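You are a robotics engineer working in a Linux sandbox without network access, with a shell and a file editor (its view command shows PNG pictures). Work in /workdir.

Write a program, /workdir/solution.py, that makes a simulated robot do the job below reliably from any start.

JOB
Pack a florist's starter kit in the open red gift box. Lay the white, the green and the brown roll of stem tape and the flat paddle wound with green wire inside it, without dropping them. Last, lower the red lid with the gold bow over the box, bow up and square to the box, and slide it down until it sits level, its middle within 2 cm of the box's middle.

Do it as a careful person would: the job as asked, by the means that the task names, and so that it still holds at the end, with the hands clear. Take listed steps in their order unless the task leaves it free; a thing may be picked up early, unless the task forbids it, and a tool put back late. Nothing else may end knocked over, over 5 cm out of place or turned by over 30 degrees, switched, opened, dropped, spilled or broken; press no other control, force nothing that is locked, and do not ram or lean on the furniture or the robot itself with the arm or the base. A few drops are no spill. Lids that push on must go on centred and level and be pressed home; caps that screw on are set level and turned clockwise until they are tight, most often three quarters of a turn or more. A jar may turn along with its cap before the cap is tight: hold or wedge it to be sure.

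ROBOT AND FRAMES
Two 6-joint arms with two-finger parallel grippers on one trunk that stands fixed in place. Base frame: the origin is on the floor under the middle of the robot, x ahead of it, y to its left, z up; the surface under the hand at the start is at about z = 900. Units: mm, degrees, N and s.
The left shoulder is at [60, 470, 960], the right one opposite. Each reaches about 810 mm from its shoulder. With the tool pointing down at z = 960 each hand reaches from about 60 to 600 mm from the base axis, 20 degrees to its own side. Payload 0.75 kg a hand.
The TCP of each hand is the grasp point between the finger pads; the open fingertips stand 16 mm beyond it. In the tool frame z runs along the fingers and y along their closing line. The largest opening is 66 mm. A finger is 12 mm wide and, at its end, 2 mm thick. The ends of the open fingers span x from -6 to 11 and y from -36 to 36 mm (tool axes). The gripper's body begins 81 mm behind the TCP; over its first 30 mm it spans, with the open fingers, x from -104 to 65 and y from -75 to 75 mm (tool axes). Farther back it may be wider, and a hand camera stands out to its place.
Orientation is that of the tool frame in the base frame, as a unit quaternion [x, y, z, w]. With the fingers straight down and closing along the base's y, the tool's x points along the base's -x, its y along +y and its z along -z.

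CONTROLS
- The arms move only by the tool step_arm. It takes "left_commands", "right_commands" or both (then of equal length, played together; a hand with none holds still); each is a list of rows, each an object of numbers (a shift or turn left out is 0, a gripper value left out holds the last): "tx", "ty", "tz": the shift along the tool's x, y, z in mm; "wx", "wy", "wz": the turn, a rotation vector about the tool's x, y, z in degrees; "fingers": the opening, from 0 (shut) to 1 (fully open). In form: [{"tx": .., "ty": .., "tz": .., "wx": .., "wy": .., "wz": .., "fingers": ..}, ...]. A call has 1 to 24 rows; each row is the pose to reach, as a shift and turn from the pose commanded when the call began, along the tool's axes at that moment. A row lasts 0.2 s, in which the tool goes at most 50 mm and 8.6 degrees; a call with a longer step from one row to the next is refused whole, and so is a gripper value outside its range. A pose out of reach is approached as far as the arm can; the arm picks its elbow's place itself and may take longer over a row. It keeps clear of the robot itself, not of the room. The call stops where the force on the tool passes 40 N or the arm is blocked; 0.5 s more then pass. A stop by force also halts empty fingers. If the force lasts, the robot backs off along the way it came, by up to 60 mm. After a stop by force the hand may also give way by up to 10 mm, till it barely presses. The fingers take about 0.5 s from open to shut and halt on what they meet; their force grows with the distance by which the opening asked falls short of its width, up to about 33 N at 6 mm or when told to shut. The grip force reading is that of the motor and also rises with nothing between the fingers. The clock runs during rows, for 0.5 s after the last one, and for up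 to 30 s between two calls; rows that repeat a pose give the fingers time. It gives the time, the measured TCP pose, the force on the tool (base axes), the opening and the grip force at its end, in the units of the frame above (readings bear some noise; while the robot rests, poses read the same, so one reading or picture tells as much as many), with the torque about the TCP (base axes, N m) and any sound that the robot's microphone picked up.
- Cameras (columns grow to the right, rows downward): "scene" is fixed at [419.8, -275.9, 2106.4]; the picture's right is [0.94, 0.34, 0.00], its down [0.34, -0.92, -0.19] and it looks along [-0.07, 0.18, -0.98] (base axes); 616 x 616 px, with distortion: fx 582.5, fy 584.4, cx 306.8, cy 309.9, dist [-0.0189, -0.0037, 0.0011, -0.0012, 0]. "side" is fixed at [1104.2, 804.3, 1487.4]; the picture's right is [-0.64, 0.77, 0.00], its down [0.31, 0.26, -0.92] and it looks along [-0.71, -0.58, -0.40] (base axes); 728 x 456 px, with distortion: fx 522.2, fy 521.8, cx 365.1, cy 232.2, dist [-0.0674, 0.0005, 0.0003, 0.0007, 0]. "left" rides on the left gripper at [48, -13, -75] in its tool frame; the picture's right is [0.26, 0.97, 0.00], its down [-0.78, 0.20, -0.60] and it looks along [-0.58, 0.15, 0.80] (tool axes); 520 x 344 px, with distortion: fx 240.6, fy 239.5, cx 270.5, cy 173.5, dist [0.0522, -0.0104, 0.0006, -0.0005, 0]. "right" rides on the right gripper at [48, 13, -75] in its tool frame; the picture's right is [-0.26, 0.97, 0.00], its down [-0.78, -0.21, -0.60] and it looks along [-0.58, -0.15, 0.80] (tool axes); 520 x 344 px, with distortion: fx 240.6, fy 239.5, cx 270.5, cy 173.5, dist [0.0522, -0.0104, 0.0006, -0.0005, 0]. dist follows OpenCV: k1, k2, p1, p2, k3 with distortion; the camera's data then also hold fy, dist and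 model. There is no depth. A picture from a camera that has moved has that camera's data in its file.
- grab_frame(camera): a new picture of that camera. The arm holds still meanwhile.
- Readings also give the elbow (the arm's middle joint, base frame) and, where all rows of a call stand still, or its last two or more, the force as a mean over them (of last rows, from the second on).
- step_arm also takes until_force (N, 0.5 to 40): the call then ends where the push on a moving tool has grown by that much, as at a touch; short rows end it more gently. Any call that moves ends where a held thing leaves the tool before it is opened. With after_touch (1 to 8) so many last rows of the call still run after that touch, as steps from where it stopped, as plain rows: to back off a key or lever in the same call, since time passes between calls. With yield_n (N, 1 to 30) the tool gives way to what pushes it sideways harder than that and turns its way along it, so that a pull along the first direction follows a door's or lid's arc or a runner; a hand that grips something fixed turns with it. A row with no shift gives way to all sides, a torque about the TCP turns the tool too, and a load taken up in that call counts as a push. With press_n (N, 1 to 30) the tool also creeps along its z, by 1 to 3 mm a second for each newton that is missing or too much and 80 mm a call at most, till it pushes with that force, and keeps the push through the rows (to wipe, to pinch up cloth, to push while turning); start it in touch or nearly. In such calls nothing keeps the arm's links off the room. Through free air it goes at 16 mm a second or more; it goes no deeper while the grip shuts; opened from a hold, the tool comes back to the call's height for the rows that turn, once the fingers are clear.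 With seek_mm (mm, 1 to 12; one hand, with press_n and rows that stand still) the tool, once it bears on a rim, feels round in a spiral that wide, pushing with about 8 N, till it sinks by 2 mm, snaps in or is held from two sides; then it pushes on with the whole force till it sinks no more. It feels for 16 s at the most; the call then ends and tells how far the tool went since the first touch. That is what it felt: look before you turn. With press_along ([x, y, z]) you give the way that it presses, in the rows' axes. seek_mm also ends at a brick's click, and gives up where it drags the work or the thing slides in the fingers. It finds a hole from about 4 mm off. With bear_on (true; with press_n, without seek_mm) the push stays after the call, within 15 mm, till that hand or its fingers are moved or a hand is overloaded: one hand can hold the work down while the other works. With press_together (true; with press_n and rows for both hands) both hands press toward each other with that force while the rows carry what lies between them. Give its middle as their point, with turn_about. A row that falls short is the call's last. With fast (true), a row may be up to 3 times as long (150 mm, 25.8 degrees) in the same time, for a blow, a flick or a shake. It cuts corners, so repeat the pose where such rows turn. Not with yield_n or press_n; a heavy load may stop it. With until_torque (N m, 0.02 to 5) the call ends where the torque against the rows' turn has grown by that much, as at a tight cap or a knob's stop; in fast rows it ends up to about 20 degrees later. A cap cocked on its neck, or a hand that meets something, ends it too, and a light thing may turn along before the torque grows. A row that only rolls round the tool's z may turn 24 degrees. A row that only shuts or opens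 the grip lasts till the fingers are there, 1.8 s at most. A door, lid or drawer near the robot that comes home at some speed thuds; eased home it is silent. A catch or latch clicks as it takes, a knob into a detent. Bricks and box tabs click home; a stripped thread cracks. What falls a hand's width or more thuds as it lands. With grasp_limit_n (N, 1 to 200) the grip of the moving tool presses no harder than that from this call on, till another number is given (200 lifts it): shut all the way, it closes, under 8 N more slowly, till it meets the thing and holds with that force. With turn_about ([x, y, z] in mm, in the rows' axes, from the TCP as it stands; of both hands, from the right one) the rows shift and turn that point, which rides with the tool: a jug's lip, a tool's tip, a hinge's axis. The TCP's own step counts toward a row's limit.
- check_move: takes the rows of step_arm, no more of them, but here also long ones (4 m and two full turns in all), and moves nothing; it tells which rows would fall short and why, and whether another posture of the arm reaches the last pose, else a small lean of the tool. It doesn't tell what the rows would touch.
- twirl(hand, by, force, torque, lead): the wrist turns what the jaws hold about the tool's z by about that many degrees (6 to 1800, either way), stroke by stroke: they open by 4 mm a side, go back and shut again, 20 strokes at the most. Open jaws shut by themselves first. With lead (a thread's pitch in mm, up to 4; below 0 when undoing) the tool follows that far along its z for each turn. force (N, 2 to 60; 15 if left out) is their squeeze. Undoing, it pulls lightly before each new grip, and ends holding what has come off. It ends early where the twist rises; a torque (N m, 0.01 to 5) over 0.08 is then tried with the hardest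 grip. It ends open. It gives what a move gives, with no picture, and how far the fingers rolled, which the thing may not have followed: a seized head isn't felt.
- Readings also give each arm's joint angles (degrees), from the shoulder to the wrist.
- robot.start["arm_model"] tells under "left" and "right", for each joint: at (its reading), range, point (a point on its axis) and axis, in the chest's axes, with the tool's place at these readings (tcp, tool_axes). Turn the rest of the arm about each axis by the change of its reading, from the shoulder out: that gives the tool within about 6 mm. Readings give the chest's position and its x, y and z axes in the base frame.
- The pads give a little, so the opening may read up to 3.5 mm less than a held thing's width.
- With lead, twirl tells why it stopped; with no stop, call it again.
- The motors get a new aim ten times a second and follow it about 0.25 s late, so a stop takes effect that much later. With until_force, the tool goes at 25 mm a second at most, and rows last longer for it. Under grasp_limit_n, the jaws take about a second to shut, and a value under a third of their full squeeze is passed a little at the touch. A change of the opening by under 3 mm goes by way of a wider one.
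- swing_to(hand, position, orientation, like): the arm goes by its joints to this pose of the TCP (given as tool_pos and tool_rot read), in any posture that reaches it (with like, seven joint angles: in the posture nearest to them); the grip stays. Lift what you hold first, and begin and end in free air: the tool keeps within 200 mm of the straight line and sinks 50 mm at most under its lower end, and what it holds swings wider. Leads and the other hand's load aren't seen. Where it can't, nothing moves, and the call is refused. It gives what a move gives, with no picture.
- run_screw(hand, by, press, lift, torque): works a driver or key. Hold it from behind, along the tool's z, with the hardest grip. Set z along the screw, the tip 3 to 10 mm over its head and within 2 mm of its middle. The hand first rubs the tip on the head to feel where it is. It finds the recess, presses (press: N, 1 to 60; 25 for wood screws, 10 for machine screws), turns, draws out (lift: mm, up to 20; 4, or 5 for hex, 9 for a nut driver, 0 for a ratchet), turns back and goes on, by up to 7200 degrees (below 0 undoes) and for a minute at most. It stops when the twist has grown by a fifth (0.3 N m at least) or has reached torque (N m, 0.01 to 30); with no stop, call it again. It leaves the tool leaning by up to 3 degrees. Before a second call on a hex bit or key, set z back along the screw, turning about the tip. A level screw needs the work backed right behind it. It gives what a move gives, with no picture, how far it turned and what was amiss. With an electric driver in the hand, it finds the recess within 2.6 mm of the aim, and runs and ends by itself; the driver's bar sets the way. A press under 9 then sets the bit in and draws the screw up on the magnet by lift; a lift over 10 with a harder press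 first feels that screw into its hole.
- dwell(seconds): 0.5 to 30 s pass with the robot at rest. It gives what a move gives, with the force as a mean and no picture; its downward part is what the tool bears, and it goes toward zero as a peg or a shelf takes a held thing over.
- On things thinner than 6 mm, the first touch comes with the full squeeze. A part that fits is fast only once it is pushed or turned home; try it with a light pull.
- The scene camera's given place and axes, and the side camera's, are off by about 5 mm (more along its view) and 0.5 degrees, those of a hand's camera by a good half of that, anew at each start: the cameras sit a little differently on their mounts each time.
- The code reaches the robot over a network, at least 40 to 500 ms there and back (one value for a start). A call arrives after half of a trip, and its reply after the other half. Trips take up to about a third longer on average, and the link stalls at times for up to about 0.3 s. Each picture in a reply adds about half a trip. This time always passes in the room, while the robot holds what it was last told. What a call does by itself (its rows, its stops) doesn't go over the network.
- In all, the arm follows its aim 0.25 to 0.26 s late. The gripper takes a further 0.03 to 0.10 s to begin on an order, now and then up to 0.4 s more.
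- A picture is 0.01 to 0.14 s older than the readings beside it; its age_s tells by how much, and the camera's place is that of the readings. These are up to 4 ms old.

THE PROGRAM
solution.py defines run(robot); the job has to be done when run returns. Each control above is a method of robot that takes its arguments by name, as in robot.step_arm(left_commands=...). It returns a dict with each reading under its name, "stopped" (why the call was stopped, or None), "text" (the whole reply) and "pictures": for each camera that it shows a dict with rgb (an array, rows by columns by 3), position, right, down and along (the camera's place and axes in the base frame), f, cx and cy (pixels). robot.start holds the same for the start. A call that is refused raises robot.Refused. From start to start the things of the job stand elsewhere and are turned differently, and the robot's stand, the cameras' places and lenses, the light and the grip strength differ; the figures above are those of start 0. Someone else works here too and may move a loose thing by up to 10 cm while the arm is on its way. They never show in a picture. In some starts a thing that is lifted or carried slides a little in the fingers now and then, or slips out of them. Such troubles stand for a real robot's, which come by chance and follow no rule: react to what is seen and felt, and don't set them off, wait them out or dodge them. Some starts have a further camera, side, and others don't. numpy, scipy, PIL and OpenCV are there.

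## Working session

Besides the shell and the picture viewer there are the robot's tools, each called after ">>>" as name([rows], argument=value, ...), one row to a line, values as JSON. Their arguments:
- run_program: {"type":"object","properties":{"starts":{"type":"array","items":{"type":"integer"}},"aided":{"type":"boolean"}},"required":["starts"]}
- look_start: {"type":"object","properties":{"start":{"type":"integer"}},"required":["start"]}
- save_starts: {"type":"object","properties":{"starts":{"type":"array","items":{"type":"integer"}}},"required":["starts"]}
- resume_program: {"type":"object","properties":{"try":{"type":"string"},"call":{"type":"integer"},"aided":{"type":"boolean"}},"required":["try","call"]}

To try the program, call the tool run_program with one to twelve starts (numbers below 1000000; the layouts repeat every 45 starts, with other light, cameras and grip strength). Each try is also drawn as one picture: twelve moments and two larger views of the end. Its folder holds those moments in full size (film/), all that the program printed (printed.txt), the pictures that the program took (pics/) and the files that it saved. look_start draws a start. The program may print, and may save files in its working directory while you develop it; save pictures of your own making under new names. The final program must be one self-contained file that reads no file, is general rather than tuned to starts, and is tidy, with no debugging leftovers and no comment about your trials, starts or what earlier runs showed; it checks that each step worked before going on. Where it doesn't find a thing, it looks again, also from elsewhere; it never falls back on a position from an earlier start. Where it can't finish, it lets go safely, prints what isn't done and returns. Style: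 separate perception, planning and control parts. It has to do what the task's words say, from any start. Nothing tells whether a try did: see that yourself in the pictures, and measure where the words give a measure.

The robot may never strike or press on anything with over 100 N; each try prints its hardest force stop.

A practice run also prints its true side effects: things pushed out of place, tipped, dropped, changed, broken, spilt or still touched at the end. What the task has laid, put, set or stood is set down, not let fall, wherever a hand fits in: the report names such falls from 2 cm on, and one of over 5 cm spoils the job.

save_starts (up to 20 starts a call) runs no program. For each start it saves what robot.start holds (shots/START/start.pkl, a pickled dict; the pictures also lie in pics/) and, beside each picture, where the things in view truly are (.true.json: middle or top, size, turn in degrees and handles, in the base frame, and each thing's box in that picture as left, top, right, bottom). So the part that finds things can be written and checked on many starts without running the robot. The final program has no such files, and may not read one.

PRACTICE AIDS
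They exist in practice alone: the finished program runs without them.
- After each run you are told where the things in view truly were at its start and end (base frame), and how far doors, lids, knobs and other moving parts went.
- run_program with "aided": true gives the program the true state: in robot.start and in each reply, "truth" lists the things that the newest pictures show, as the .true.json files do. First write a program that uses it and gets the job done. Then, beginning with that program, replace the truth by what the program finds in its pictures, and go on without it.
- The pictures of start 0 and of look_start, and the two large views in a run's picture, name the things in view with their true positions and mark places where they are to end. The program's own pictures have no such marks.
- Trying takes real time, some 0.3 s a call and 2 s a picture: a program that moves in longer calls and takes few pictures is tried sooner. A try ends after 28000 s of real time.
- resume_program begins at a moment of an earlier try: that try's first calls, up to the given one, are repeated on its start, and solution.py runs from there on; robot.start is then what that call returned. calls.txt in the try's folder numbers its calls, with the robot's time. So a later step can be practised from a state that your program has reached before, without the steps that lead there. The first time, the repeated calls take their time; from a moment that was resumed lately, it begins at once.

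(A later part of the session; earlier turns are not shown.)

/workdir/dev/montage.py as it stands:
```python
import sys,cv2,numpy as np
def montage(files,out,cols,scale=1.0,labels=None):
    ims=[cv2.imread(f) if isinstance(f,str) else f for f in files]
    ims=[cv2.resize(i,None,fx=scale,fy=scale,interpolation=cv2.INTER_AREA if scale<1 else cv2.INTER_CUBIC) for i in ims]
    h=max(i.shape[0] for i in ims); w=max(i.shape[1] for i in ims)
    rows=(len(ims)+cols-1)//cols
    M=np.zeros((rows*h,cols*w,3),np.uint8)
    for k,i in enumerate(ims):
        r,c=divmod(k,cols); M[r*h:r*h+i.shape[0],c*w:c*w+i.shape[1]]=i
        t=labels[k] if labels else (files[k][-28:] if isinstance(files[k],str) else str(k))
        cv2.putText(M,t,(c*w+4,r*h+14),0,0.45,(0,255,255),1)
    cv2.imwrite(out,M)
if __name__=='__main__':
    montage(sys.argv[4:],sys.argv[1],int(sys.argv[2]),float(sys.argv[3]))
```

View /workdir/v/a.png

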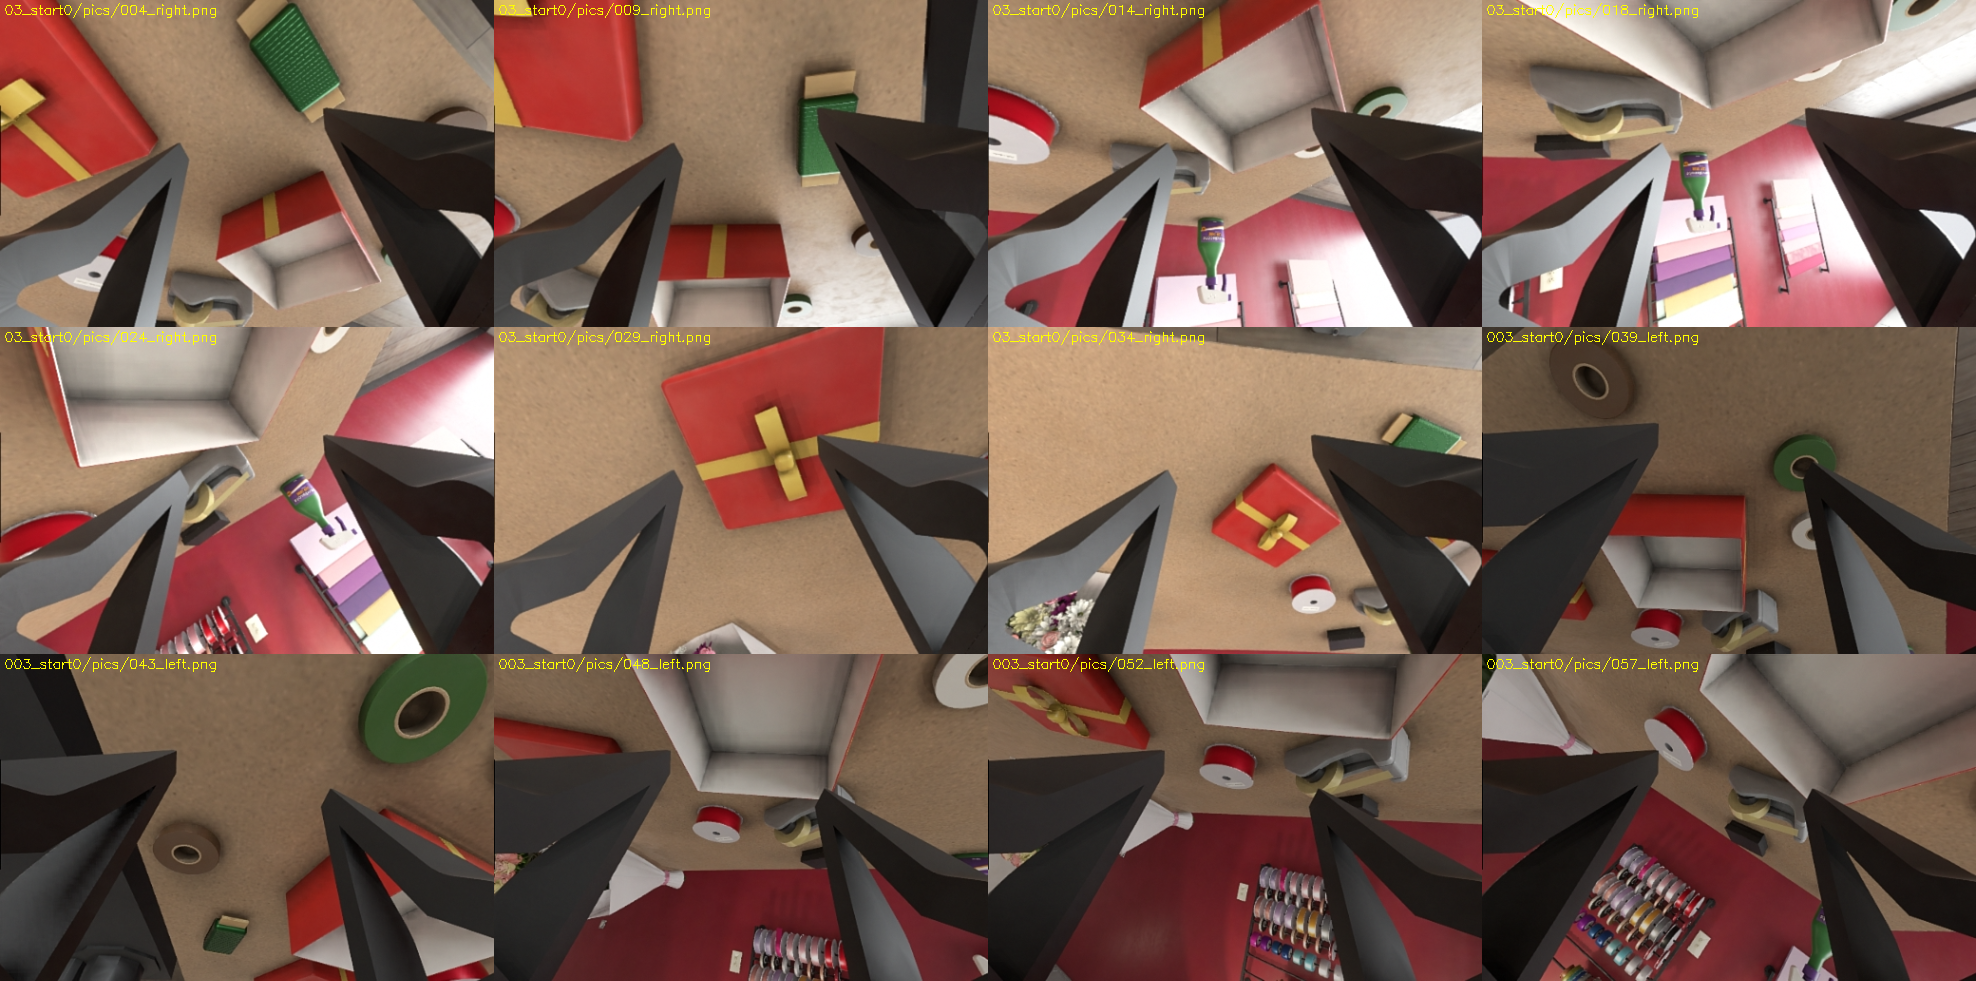

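View /workdir/v/b.png

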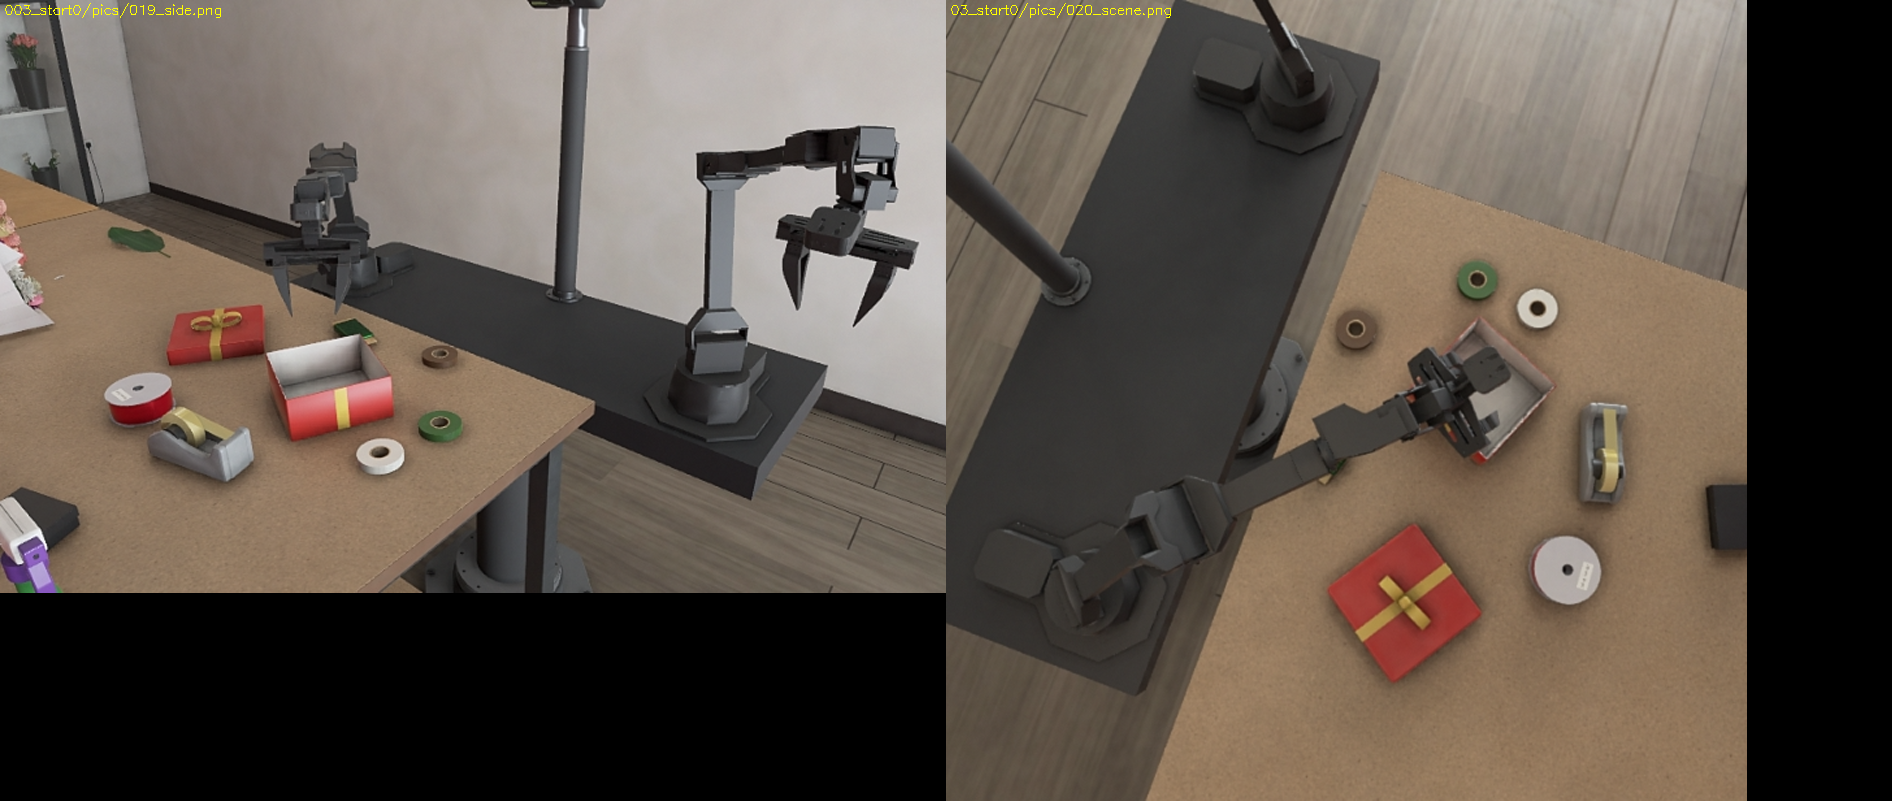

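```bash
cd /workdir; python3 - <<'E'
import cv2,sys
sys.path.insert(0,'dev')
from montage import montage
p='runs/003_start0/pics/'
c=lambda f,x,y:cv2.imread(p+f)[y:y+150,x:x+200]
montage([c('043_left.png',320,0),c('004_right.png',200,0),c('029_right.png',200,60),c('014_right.png',140,30),c('024_right.png',20,20),c('009_right.png',260,60)],'v/a.png',3,3.2)
E
```

```text
(no output)
```

View /workdir/v/a.png

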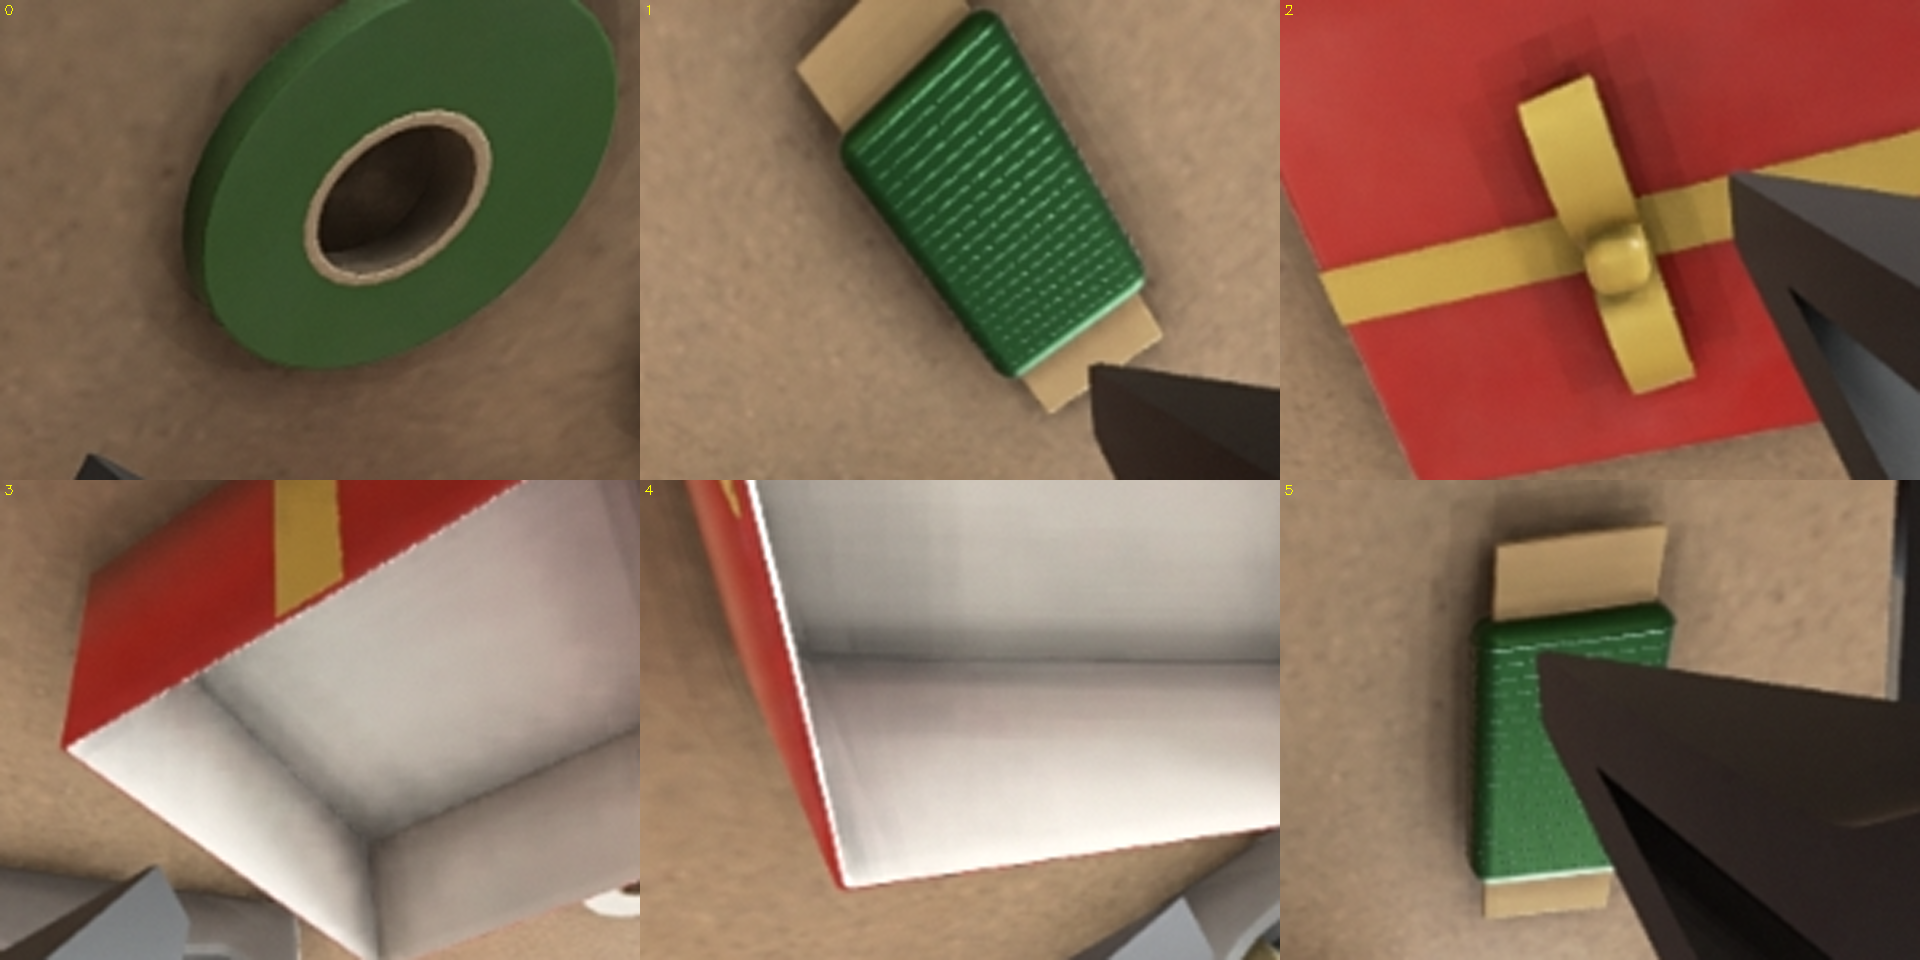

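```bash
cd /workdir; cat > dev/exp.py <<'E'
import numpy as np, pickle, time, os
from scipy.spatial.transform import Rotation as Rot
SH={'left':np.array([60,470,960.]),'right':np.array([60,-470,960.])}
def pose(r,h):
    return np.array(r[h+'_tool_pos'],float), Rot.from_quat(r[h+'_tool_rot'])
def tool_rot(h,p,tilt,roll,daz=0):
    d=np.array(p)-SH[h]; az=np.degrees(np.arctan2(d[1],d[0]))+daz
    return Rot.from_euler('z',az,degrees=True)*Rot.from_euler('y',180-tilt,degrees=True)*Rot.from_euler('z',roll,degrees=True)
class X:
    def __init__(s,robot):
        s.robot=robot; s.r=robot.start; s.log=[('start',robot.start,None)]
        s.cmd={h:pose(s.r,h) for h in SH}
    def go(s,h,p,R,fingers=None,step=35,hold=0,**kw):
        p0,R0=s.cmd[h]
        d=R0.inv().apply(np.array(p)-p0); w=(R0.inv()*R).as_rotvec(degrees=True)
        n=int(max(1,np.ceil(np.linalg.norm(d)/step),np.ceil(np.linalg.norm(w)/7.5)))
        if n+hold>24:
            s.go(h,p0+R0.apply(d/2),R0*Rot.from_rotvec(w/2,degrees=True),fingers,step,**kw); return s.go(h,p,R,fingers,step,hold,**kw)
        rows=[dict(zip(['tx','ty','tz','wx','wy','wz'],map(float,np.r_[d,w]*min(k+1,n)/n))) for k in range(n+hold)]
        if fingers is not None:
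            for x in rows: x['fingers']=fingers
        r=s.r=s.robot.step_arm(**{h+'_commands':rows},**kw); s.cmd[h]=(np.array(p,float),R)
        s.log.append(('go',r,(h,np.array(p,float),R.as_quat())))
        p1,R1=pose(r,h)
        print('go',h,np.round(p,1),'err',np.round(p1-p,1),np.round((R1*R.inv()).as_rotvec(degrees=True),2),'F',r[h+'_force'],'w',r[h+'_gripper_width'],r[h+'_finger_force'],'wr',round(np.linalg.norm(p1-R1.apply([0,0,199.7])-SH[h])),'t',r['time_s'],r['stopped'])
        if r['stopped']: s.cmd[h]=(p1,R1)
        return r
    def pic(s,c):
        r=s.robot.grab_frame(camera=c); s.log.append(('pic',r,(c,s.r))); return r
    def save(s): pickle.dump(s.log,open('log.pkl','wb'))
E
cat > solution.py <<'E'
import sys; sys.path.insert(0,'/workdir/dev')
from exp import *
def run(robot):
    x=X(robot)
    T=[t for t in robot.start['truth'] if 'centre' in t]
    box=np.array([t for t in T if t['name']=='gift box'][0]['centre']); lid=np.array([t for t in T if t['name']=='box lid'][0]['centre'])
    rng=np.random.default_rng(int(box[0]))
    home={'left':(280,470,1150),'right':(280,-470,1150)}
    for h in SH: x.go(h,home[h],tool_rot(h,home[h],0,0))
    x.pic('scene')
    for h in SH:
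        n=0
        while n<14:
            tgt=box if h=='left' or rng.random()<0.5 else lid
            p=np.r_[tgt[:2]+rng.uniform(-190,190,2),rng.uniform(1020,1120)]
            R=tool_rot(h,p,rng.uniform(-10,45),rng.uniform(-150,150) if n>5 else rng.uniform(-30,30),rng.uniform(-40,40) if n>5 else 0)
            W=p-R.apply([0,0,200])-SH[h]
            if not 330<np.linalg.norm(W)<597 or p[0]<250: continue
            if min((p+R.apply(q))[2] for q in [(-104,0,-81),(65,0,-81),(0,75,-81),(0,-75,-81)])<1020: continue
            c=p+R.apply([48,0,-75]); q=R.inv().apply(tgt-c)
            look=np.array([-0.35,0,0.94])
            if q@look/np.linalg.norm(q)<np.cos(np.radians(22)): continue
            f=[1,0,0.5,0][n%4]
            x.go(h,p,R,f,hold=2); x.pic(h); n+=1
            if n%7==0: x.go(h,p+[0,0,1e-3],R,f); 
        x.go(h,home[h],tool_rot(h,home[h],0,0))
    x.save()
E
```

```text
(no output)
```

>>> run_program(starts=[2,3,7,14], aided=true)

```text
start 2: the program ran to its end; ended at 106 s after 66 calls; force stops 0; side effects: none; picture: runs/004_start2/film.png
truly, at the start (base frame, mm): stem tape middle [495.0, 262.0, 906.0], turned 158.0 degrees; gift box top [538.0, -7.0, 904.0], turned 106.0 degrees; stem tape middle [369.0, 290.0, 906.0], turned -93.0 degrees; stem tape middle [358.0, 100.0, 906.0], turned 38.0 degrees; paddle of florist wire middle [373.0, -60.0, 909.0], turned 86.0 degrees; box lid middle [541.0, -221.0, 926.0], turned -178.0 degrees; gift box middle [538.0, -7.0, 936.0], turned 106.0 degrees
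truly, at the end (base frame, mm): stem tape middle [495.0, 262.0, 906.0], turned 158.0 degrees; gift box top [538.0, -7.0, 904.0], turned 106.0 degrees; stem tape middle [369.0, 290.0, 906.0], turned -93.0 degrees; stem tape middle [358.0, 100.0, 906.0], turned 38.0 degrees; paddle of florist wire middle [373.0, -60.0, 909.0], turned 86.0 degrees; box lid middle [541.0, -221.0, 926.0], turned -178.0 degrees; gift box middle [538.0, -7.0, 936.0], turned 106.0 degrees; new ribbon spool middle [760.0, -169.0, 920.0], turned -90.0 degrees
5] err [ 11.6 -46.4  41.3] [-17.09  15.51  18.43] F [-5.5, 7.8, -3.4] w 0.2 16.0 wr 605 t 49.4 None
go left [ 280  470 1150] err [ -98.5 -101.2  -18.9] [-17.49  15.64  18.19] F [9.1, -3.4, 7.2] w 0.2 15.9 wr 392 t 52.9 None
go right [ 370.4 -261.  1085.5] err [-3.5 -3.6  1.2] [ 0.44  0.48 -0.42] F [-8.8, -6.3, -5.6] w 65.9 0.1 wr 449 t 55.4 None
go right [ 475.1  -97.  1025.4] err [ 0.  -3.3  3. ] [ 0.39  0.1  -0.69] F [-14.1, -13.7, -6.7] w 0.1 15.5 wr 544 t 58.0 None
go right [ 361.7 -346.4 1056.9] err [ 1.9 -0.5 -4.6] [0.04 0.43 0.11] F [11.1, 5.2, 3.0] w 33.0 0.0 wr 363 t 60.9 None
go right [ 558.2 -248.1 1050.8] err [-1.4 -0.1 -0.7] [ 0.75  0.21 -0.44] F [-18.4, -9.3, -9.1] w 0.0 16.7 wr 554 t 63.6 None
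go right [ 446.5 -223.8 1105.1] err [  2.3   0.2 -13.6] [-0.45  1.45 -0.38] F [2.9, 1.1, -6.1] w 65.8 0.0 wr 552 t 65.8 None
go right [ 453.7 -275.1 1108.3] err [  2.1   1.4 -10.4] [-0.09  1.45  0.23] F [16.7, 10.1, 8.7] w 0.0 16.1 wr 533 t 68.5 None
go right [ 466.7 -213.7 1115.8] err [  3.7  -1.4 -10.5] [-0.26  1.33 -0.39] F [14.9, 9.9, 7.3] w 33.1 0.0 wr 513 t 71.9 None
go right [ 466.7 -213.7 1115.8] err [  3.5  -1.4 -10.5] [-0.26  1.33 -0.39] F [14.8, 8.8, 6.3] w 33.1 0.1 wr 513 t 73.0 None
go right [ 519.3 -312.3 1119.1] err [-0.7 -0.5  1.2] [ 0.92  0.03 -0.11] F [-24.1, -6.2, -14.6] w 0.0 16.6 wr 594 t 76.7 None
go right [ 479.2 -262.7 1078. ] err [  3.   -0.7 -10.6] [-0.01  1.58 -0.12] F [17.4, 6.0, 6.0] w 66.1 0.0 wr 508 t 82.0 None
go right [ 453.4 -161.9 1093.1] err [-2.6 -4.1  1.1] [ 0.49  0.38 -0.56] F [-11.5, -10.9, -6.8] w 0.0 14.6 wr 518 t 85.4 None
go right [ 427.6  -61.  1108.2] err [ 0.6 -3.9  2.6] [ 0.15  0.12 -0.58] F [-14.0, -15.6, -11.3] w 0.0 14.0 wr 565 t 88.9 None
go right [ 488.5 -204.  1066.1] err [-0.9 -0.1  4.3] [ 0.66 -0.25  0.19] F [-6.0, -2.3, -0.9] w 33.3 0.0 wr 583 t 94.3 None
go right [ 384.8 -290.2 1076.6] err [ 1.9 -1.1 -3.1] [0.32 0.78 0.13] F [11.4, 4.0, 4.7] w 0.5 16.9 wr 378 t 98.9 None
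go right [ 571.  -377.7 1080.4] err [-56.3  22.7  -2.5] [-14.51 -13.46  31.44] F [-14.6, -1.0, -5.8] w 66.2 0.0 wr 492 t 102.6 None
go right [ 365.6  -20.3 1030.7] err [ 148.6 -335.7   47.1] [  69.5    61.05 -138.38] F [-13.8, -1.8, -6.4] w 0.0 16.4 wr 492 t 104.3 None
go right [ 365.6  -20.3 1030.7] err [ 148.7 -335.7   47.3] [  69.5    61.05 -138.38] F [-12.9, -1.6, -5.6] w 0.0 16.5 wr 492 t 105.5 None
go right [ 280 -470 1150] err [229.2 121.5 -68. ] [  31.65   23.31 -164.7 ] F [16.3, 1.6, 5.9] w 0.0 16.3 wr 490 t 106.4 None

start 3: the program ran to its end; ended at 117 s after 65 calls; force stops 0; side effects: none; picture: runs/004_start3/film.png
truly, at the start (base frame, mm): stem tape middle [457.0, 183.0, 906.0], turned -70.0 degrees; gift box top [481.0, -58.0, 904.0], turned 4.0 degrees; stem tape middle [323.0, 75.0, 906.0], turned -18.0 degrees; stem tape middle [325.0, -41.0, 906.0], turned -38.0 degrees; paddle of florist wire middle [312.0, -192.0, 909.0], turned 104.0 degrees; box lid middle [502.0, -361.0, 926.0], turned -87.0 degrees; gift box middle [481.0, -58.0, 936.0], turned 4.0 degrees
truly, at the end (base frame, mm): stem tape middle [457.0, 183.0, 906.0], turned -70.0 degrees; gift box top [481.0, -58.0, 904.0], turned 4.0 degrees; stem tape middle [323.0, 75.0, 906.0], turned -18.0 degrees; stem tape middle [325.0, -41.0, 906.0], turned -38.0 degrees; paddle of florist wire middle [312.0, -192.0, 909.0], turned 104.0 degrees; box lid middle [502.0, -361.0, 926.0], turned -87.0 degrees; gift box middle [481.0, -58.0, 936.0], turned 4.0 degrees
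.0, -3.0] w 65.7 0.0 wr 584 t 49.3 None
go left [ 379.1   -7.  1046. ] err [ 44.8 -22.8   3.5] [-32.84  30.04  69.45] F [-9.1, 12.7, -3.3] w 0.1 19.4 wr 605 t 52.4 None
go left [ 379.1   -7.  1046. ] err [ 45.2 -23.1   6.2] [-33.38  30.01  69.25] F [-8.3, 10.1, -2.8] w 0.1 18.3 wr 605 t 53.9 None
go left [ 280  470 1150] err [-311.5 -389.9  -32.5] [-32.44  26.15  63.15] F [-3.4, -13.2, 6.9] w 0.1 18.5 wr 416 t 58.3 None
go right [ 544.6 -407.8 1053.1] err [ 0.6 -1.4  0.4] [ 0.46  0.19 -0.4 ] F [-31.2, -3.7, -14.5] w 66.1 0.1 wr 594 t 61.4 None
go right [ 511.4 -359.4 1052.9] err [  2.5  -0.4 -11.5] [0.42 1.97 0.17] F [20.6, 4.3, 6.6] w 0.1 20.3 wr 508 t 63.9 None
go right [ 363.7 -335.9 1106.1] err [ 4.4 -0.1 -3.8] [0.14 0.34 0.02] F [13.5, 4.8, 6.2] w 33.0 0.0 wr 479 t 66.6 None
go right [ 373.4 -147.6 1105.3] err [-2.4 -3.6  0.5] [-0.19  0.4  -0.44] F [-10.4, -11.6, -9.0] w 0.0 20.1 wr 524 t 69.6 None
go right [ 421.  -420.7 1060.1] err [ 1.5 -0.3 -3.4] [0.52 0.82 0.07] F [11.3, 2.8, 4.8] w 65.8 0.0 wr 449 t 73.1 None
go right [ 420.8 -225.5 1075.9] err [-1.8 -4.4  0.6] [ 0.11  0.42 -0.34] F [-11.5, -9.6, -7.8] w 0.2 17.4 wr 474 t 76.1 None
go right [ 471.8 -297.5 1070.8] err [-3.2 -0.3  0.8] [0.46 0.03 0.49] F [-14.8, -6.4, -9.5] w 32.9 0.1 wr 491 t 81.5 None
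go right [ 471.8 -297.5 1070.8] err [-3.  -0.3  1.1] [0.46 0.03 0.49] F [-13.5, -6.2, -8.1] w 32.9 0.1 wr 491 t 82.9 None
go right [ 373.5 -377.5 1119.2] err [ 3.3  0.5 -4.4] [ 0.41  0.69 -0.03] F [11.6, 4.3, 5.0] w 0.2 19.2 wr 468 t 85.0 None
go right [ 333.4 -150.7 1073.7] err [-0.8 -1.5  5.8] [ 0.42 -0.24 -0.36] F [1.2, 2.2, 6.8] w 65.6 0.1 wr 402 t 88.1 None
go right [ 459.3 -240.  1063. ] err [-2.3 -0.2  0.5] [0.48 0.35 0.08] F [-12.5, -5.4, -7.5] w 0.0 19.6 wr 477 t 94.3 None
go right [ 440.5 -136.4 1059.2] err [-1.3 -1.8  0.1] [-0.08  0.08 -0.  ] F [-15.2, -7.1, -7.3] w 33.1 0.0 wr 479 t 98.2 None
go right [ 443.9 -507.1 1085.4] err [-2.6  0.  -2.2] [0.9  0.03 0.32] F [-12.8, 4.5, -9.4] w 0.0 19.8 wr 440 t 103.3 None
go right [ 342.4 -137.9 1068.6] err [-0.2 -2.3  4.2] [ 0.16 -0.6   0.13] F [1.7, -1.4, 5.2] w 66.0 0.0 wr 408 t 107.2 None
go right [ 457.7 -259.  1030. ] err [-2.3 -0.4  0.7] [0.29 0.13 0.28] F [-16.9, -8.5, -8.4] w 0.0 18.3 wr 526 t 112.2 None
go right [ 457.7 -259.  1030. ] err [-2.  -0.4  0.9] [0.29 0.13 0.28] F [-16.2, -7.6, -7.8] w 0.0 18.8 wr 526 t 113.7 None
go right [ 280 -470 1150] err [ 4.4 -1.2 -2.8] [0.8  0.34 0.  ] F [10.1, 0.4, 7.6] w 0.0 18.6 wr 448 t 117.0 None

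start 7: the program ran to its end; ended at 91 s after 66 calls; force stops 0; side effects: none; picture: runs/004_start7/film.png
truly, at the start (base frame, mm): stem tape middle [636.0, 297.0, 906.0], turned 17.0 degrees; gift box top [553.0, 120.0, 904.0], turned -90.0 degrees; stem tape middle [499.0, 384.0, 906.0], turned -72.0 degrees; stem tape middle [401.0, 237.0, 906.0], turned -173.0 degrees; paddle of florist wire middle [344.0, -22.0, 909.0], turned -32.0 degrees; box lid middle [568.0, -110.0, 926.0], turned -173.0 degrees; gift box middle [553.0, 120.0, 936.0], turned -90.0 degrees
truly, at the end (base frame, mm): stem tape middle [636.0, 297.0, 906.0], turned 17.0 degrees; gift box top [553.0, 120.0, 904.0], turned -90.0 degrees; stem tape middle [499.0, 384.0, 906.0], turned -72.0 degrees; stem tape middle [401.0, 237.0, 906.0], turned -173.0 degrees; paddle of florist wire middle [344.0, -22.0, 909.0], turned -32.0 degrees; box lid middle [568.0, -110.0, 926.0], turned -173.0 degrees; gift box middle [553.0, 120.0, 936.0], turned -90.0 degrees; tape dispenser middle [750.0, 100.0, 936.0], turned -75.0 degrees; new ribbon spool middle [813.0, -90.0, 920.0], turned -90.0 degrees
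 err [ 95.8 193.9 106.5] [-22.74   8.36  65.99] F [13.5, -8.3, 4.5] w 0.1 21.0 wr 606 t 41.3 None
go left [ 280  470 1150] err [-186.2 -186.3   57.3] [-24.06   6.11  65.94] F [1.5, -1.4, -9.4] w 0.1 21.2 wr 445 t 44.8 None
go right [ 510.5 -233.8 1106.9] err [-2.1 -1.5 -2. ] [-0.75  0.54 -0.34] F [-17.6, -11.0, -10.1] w 65.9 0.1 wr 559 t 47.8 None
go right [ 477.5 -153.5 1069.8] err [-1.8 -1.1 -0.5] [-0.79  0.22 -0.26] F [-14.0, -11.2, -6.9] w 0.0 23.6 wr 557 t 50.1 None
go right [ 520.2 -117.4 1065.8] err [  3.2   1.2 -21.3] [-2.03  1.73  0.05] F [19.6, 14.0, 5.7] w 32.9 0.2 wr 531 t 52.5 None
go right [ 434.7 -214.4 1110. ] err [ -0.1   4.8 -17.4] [-1.63  1.34  0.26] F [-1.9, 0.4, -9.2] w 0.0 24.2 wr 541 t 54.4 None
go right [ 427.9  -38.4 1037.6] err [ 0.  -2.2  2.4] [-0.54 -0.26 -0.39] F [0.1, -0.3, 5.3] w 66.0 0.1 wr 502 t 56.9 None
go right [ 451.5 -110.  1107. ] err [-0.2  0.1 -4. ] [-0.62 -0.28  0.31] F [-20.6, -17.3, -13.8] w 0.0 24.2 wr 588 t 59.0 None
go right [ 446.6 -149.  1032.3] err [  3.2   2.1 -14.9] [-1.7   1.   -0.24] F [9.1, 6.4, -2.1] w 32.9 0.0 wr 449 t 63.4 None
go right [ 446.6 -149.  1032.3] err [  3.2   2.1 -14.7] [-1.71  0.97 -0.16] F [9.0, 6.7, -2.0] w 32.9 0.0 wr 449 t 64.3 None
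go right [ 431.8 -142.4 1050. ] err [-0.6 -0.6 -2.2] [-0.58 -0.15 -0.37] F [-14.3, -11.8, -8.1] w 0.0 23.6 wr 516 t 67.5 None
go right [ 417.1  -28.5 1054.3] err [ 0.5 -2.  -3.6] [-0.93 -0.01 -0.17] F [-8.1, -10.1, -2.3] w 66.0 0.1 wr 523 t 72.4 None
go right [ 511.2 -208.4 1032.2] err [  1.6   0.3 -12.7] [-1.41  1.03  0.36] F [-6.6, -4.5, -7.7] w 0.0 21.7 wr 485 t 76.0 None
go right [ 387.5 -207.2 1058.3] err [ 3.9  1.5 -7.4] [-1.17  0.73 -0.2 ] F [11.8, 9.7, 2.0] w 33.1 0.1 wr 417 t 78.1 None
go right [ 442.4 -240.4 1029.2] err [ 0.2 -0.2  5.4] [-0.39 -0.43  0.32] F [-0.9, 0.7, 5.4] w 0.0 24.0 wr 386 t 80.0 None
go right [ 404.1 -182.2 1110.7] err [  2.7  -0.5 -10.8] [-1.22  0.67  0.13] F [-3.9, -2.7, -7.8] w 65.8 0.0 wr 440 t 85.0 None
go right [ 406.8  -80.5 1108.7] err [  0.8 -15.8  -3.5] [-5.66 -5.39 10.14] F [-7.8, -12.2, -7.0] w 0.0 24.4 wr 466 t 87.9 None
go right [ 409.5   21.1 1106.8] err [  -1.7 -116.4   -0.9] [-41.75 -43.39  80.55] F [-9.3, -12.7, -8.2] w 0.0 24.1 wr 468 t 88.7 None
go right [ 409.5   21.1 1106.8] err [  -1.6 -116.3   -0.6] [-41.75 -43.39  80.55] F [-10.2, -10.9, -7.8] w 0.0 24.3 wr 468 t 89.6 None
go right [ 280 -470 1150] err [132.6 373.  -35.9] [  53.42   15.61 -117.01] F [-8.3, -8.7, -6.5] w 0.0 24.4 wr 473 t 90.5 None

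start 14: the program ran to its end; ended at 101 s after 66 calls; force stops 0; side effects: none; picture: runs/004_start14/film.png
truly, at the start (base frame, mm): stem tape middle [595.0, 161.0, 906.0], turned 9.0 degrees; gift box top [496.0, 13.0, 904.0], turned -180.0 degrees; stem tape middle [407.0, 254.0, 906.0], turned 123.0 degrees; stem tape middle [320.0, 35.0, 906.0], turned 19.0 degrees; paddle of florist wire middle [312.0, -82.0, 909.0], turned -10.0 degrees; box lid middle [471.0, -233.0, 926.0], turned 10.0 degrees; gift box middle [496.0, 13.0, 936.0], turned -180.0 degrees
truly, at the end (base frame, mm): stem tape middle [595.0, 161.0, 906.0], turned 9.0 degrees; gift box top [496.0, 13.0, 904.0], turned -180.0 degrees; stem tape middle [407.0, 254.0, 906.0], turned 123.0 degrees; stem tape middle [320.0, 35.0, 906.0], turned 19.0 degrees; paddle of florist wire middle [312.0, -82.0, 909.0], turned -10.0 degrees; box lid middle [471.0, -233.0, 926.0], turned 10.0 degrees; gift box middle [496.0, 13.0, 936.0], turned -180.0 degrees; tape dispenser middle [750.0, 0.0, 936.0], turned -75.0 degrees; new ribbon spool middle [748.0, -190.0, 920.0], turned -90.0 degrees
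4 1040.6] err [-13.3   6.5   9.6] [-15.39   6.78  24.88] F [-7.9, 12.6, -5.9] w 0.0 25.9 wr 535 t 52.9 None
go left [ 280  470 1150] err [ 133.  -431.4 -108.1] [-38.65  -4.37 119.19] F [7.6, -11.5, 5.4] w 0.0 25.7 wr 531 t 54.0 None
go right [ 390.3 -270.3 1043.9] err [-2.5 -2.6  1.3] [ 0.38  0.24 -0.44] F [-13.2, -7.9, -6.2] w 65.9 0.0 wr 492 t 56.7 None
go right [ 397.8  -43.4 1093.2] err [-0.5 -2.7  2.1] [0.09 0.2  0.12] F [-13.1, -18.0, -10.3] w 0.0 24.1 wr 573 t 59.6 None
go right [ 344.2 -309.8 1097.7] err [ 2.8  2.1 -2.4] [0.18 0.51 0.01] F [10.3, 7.5, 6.9] w 32.8 0.1 wr 409 t 62.7 None
go right [ 380.6 -256.7 1077.5] err [-1.4 -2.   2.6] [ 0.92  0.   -0.26] F [-12.6, -8.5, -8.0] w 0.0 25.9 wr 513 t 65.7 None
go right [ 427.3 -252.  1040. ] err [ 0.4  1.5 -6.9] [-0.11  1.18  0.31] F [10.9, 6.6, 1.8] w 66.0 0.0 wr 366 t 68.6 None
go right [ 388.4  -75.5 1031.3] err [-1.8 -3.8  3.5] [ 0.17 -0.38  0.13] F [-9.9, -13.3, -5.2] w 0.0 26.1 wr 456 t 71.3 None
go right [ 489.9  -98.9 1024.5] err [-2.5 -0.7  2.7] [ 0.5   0.25 -0.17] F [-13.9, -10.6, -4.4] w 33.0 0.0 wr 479 t 77.0 None
go right [ 489.9  -98.9 1024.5] err [-2.2 -0.6  3. ] [ 0.5   0.14 -0.21] F [-12.5, -8.6, -3.3] w 33.0 0.1 wr 479 t 78.5 None
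go right [ 403.4 -172.4 1103.8] err [ 57.8  49.2 -67.4] [ 47.72  31.36 -51.71] F [5.7, 4.5, -5.4] w 0.2 25.8 wr 482 t 80.5 None
go right [ 318.7 -259.1 1082.3] err [140.3 137.3 -41.8] [  40.62   20.83 -104.3 ] F [13.0, 9.7, 1.9] w 65.4 0.0 wr 481 t 82.2 None
go right [ 398.4 -258.9 1082.1] err [ 58.9 137.  -42.1] [  44.09   37.05 -167.46] F [15.0, 12.6, 4.1] w 0.0 25.2 wr 479 t 84.1 None
go right [ 393.6 -313.9 1092.3] err [ 51.2 236.1  -5.3] [  46.09   38.15 -166.19] F [-17.8, -14.7, -11.4] w 33.2 0.1 wr 591 t 86.8 None
go right [ 462.4 -167.8 1107.9] err [-20.3  77.8 -49.7] [-19.11 -18.56  91.69] F [-1.4, 0.2, -7.7] w 0.1 26.2 wr 584 t 88.5 None
go right [ 520.5 -186.  1113.7] err [-78.5  95.4 -52.8] [-4.66  8.16 -0.77] F [-2.8, -2.7, -7.8] w 65.4 0.0 wr 584 t 90.5 None
go right [ 467.1 -254.  1116.2] err [-77.7  96.9 -38.7] [-4.51  7.52 -0.36] F [13.5, 11.6, 7.0] w 0.2 24.1 wr 493 t 94.0 None
go right [ 413.8 -322.1 1118.6] err [-78.4  98.6 -24.2] [-4.05  7.13 -0.3 ] F [8.8, 9.5, 3.3] w 0.2 24.9 wr 473 t 97.5 None
go right [ 413.8 -322.1 1118.6] err [-78.6  98.5 -24.2] [-4.05  7.13 -0.3 ] F [9.6, 9.2, 3.6] w 0.2 24.9 wr 473 t 98.9 None
go right [ 280 -470 1150] err [-73.9 102.    5.3] [-3.55  6.08 -0.23] F [7.0, 6.4, 6.9] w 0.2 25.0 wr 443 t 101.3 None
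```

```bash
cd /workdir; python3 - <<'E'
import pickle,numpy as np,collections
c=collections.Counter()
for s in (2,3,7,14):
    L=pickle.load(open(f'runs/004_start{s}/log.pkl','rb'))
    for t,r,e in L:
        if t=='go':
            for l in r['text'].split('\n'):
                if not l.startswith(('time_s','left_','right_','chest','right joints','left joints')): c[l[:230]]+=1
for k,v in list(c.items())[:8]: print(v,k)
print([k for t,r,e in L if t=='go' for k in r if k not in L[0][1]][-5:], set(k for t,r,e in L if t=='go' for k in r))
E
for s in 2 3 7 14; do grep -h -c . runs/004_start$s/printed.txt; done; grep -h " wr 59\| wr 60" runs/004_start*/printed.txt | cut -c1-140 | head -30
```

```text
1 left hand out of reach, approached as far as the arm can: row 6 (row 6: joint 6 at its end (1 is at the shoulder); short by 6.0 mm and 6.0 degrees)
1 left hand out of reach, approached as far as the arm can: row 7 (row 7: the arm is stretched; short by 6.0 mm and 4.0 degrees)
1 right hand out of reach, approached as far as the arm can: row 14 (row 14: joint 6 at its end (1 is at the shoulder); short by 12.0 mm and 8.0 degrees)
1 right hand out of reach, approached as far as the arm can: row 1 (row 1: joint 6 at its end (1 is at the shoulder); short by 19.0 mm and 7.0 degrees)
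1 right hand out of reach, approached as far as the arm can: row 1 (row 1: joint 6 at its end (1 is at the shoulder); short by 12.0 mm and 1.0 degrees)
1 left hand out of reach, approached as far as the arm can: row 9 (row 9: the arm is stretched; short by 1.0 mm and 4.0 degrees)
1 left hand out of reach, approached as far as the arm can: row 17 (row 17: joint 6 at its end (1 is at the shoulder); short by 24.0 mm and 6.0 degrees)
1 left hand out of reach, approached as far as the arm can: row 18 (row 18: joint 6 at its end (1 is at the shoulder); short by 5.0 mm and 7.0 degrees)
["right joints allow a turn about the tool's z of", 'left_mean force', 'right_mean force', "right joints allow a turn about the tool's z of", "right joints allow a turn about the tool's z of"] {'right_ft_torque', 'left_ft_torque', 'left_mean force', 'left hand out of reach, approached as far as the arm can', 'left_joint angles', 'left_finger_force', 'right_force', 'text', 'right_tool_rot', 'right_gripper_width', 'left_tool_pos', "left joints allow a turn about the tool's z of", 'left_tool_rot', 'left_elbow', 'right_finger_force', 'left_gripper_width', 'chest axes', 'chest position', 'right_tool_pos', 'truth', 'time_s', 'left_force', 'pictures', 'right_joint angles', 'right_mean force', 'right_elbow', 'stopped', "right joints allow a turn about the tool's z of", 'right hand out of reach, approached as far as the arm can'}
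37
36
37
37
go right [ 393.6 -313.9 1092.3] err [ 51.2 236.1  -5.3] [  46.09   38.15 -166.19] F [-17.8, -14.7, -11.4] w 33.2 0.1 wr 591 t 86.8 None
go left [ 407.3   82.4 1096.5] err [ 11.7 -46.3  41.4] [-17.16  15.6   18.41] F [-6.3, 9.8, -5.5] w 0.2 15.3 wr 604 t 48.3 None
go left [ 407.3   82.4 1096.5] err [ 11.6 -46.4  41.3] [-17.09  15.51  18.43] F [-5.5, 7.8, -3.4] w 0.2 16.0 wr 605 t 49.4 None
go right [ 519.3 -312.3 1119.1] err [-0.7 -0.5  1.2] [ 0.92  0.03 -0.11] F [-24.1, -6.2, -14.6] w 0.0 16.6 wr 594 t 76.7 None
go left [ 379.1   -7.  1046. ] err [ 44.8 -22.8   3.5] [-32.84  30.04  69.45] F [-9.1, 12.7, -3.3] w 0.1 19.4 wr 605 t 52.4 None
go left [ 379.1   -7.  1046. ] err [ 45.2 -23.1   6.2] [-33.38  30.01  69.25] F [-8.3, 10.1, -2.8] w 0.1 18.3 wr 605 t 53.9 None
go right [ 544.6 -407.8 1053.1] err [ 0.6 -1.4  0.4] [ 0.46  0.19 -0.4 ] F [-31.2, -3.7, -14.5] w 66.1 0.1 wr 594 t 61.4 None
go left [ 382.8  251.  1110.1] err [119.4 -58.8  83.3] [-21.7   10.63  89.62] F [-6.4, 6.9, -6.0] w 33.0 0.1 wr 605 t 32.3 None
go left [ 452.9  197.7 1081.3] err [107.   56.7  62.8] [-19.71  12.    82.66] F [-6.1, 5.5, -1.5] w 66.0 0.0 wr 606 t 39.0 None
go left [ 467.8   57.4 1020.9] err [ 96.  193.8 108.7] [-23.11   8.02  65.87] F [11.9, -8.1, 2.9] w 0.1 21.1 wr 605 t 40.4 None
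go left [ 467.8   57.4 1020.9] err [ 95.8 193.9 106.5] [-22.74   8.36  65.99] F [13.5, -8.3, 4.5] w 0.1 21.0 wr 606 t 41.3 None
```

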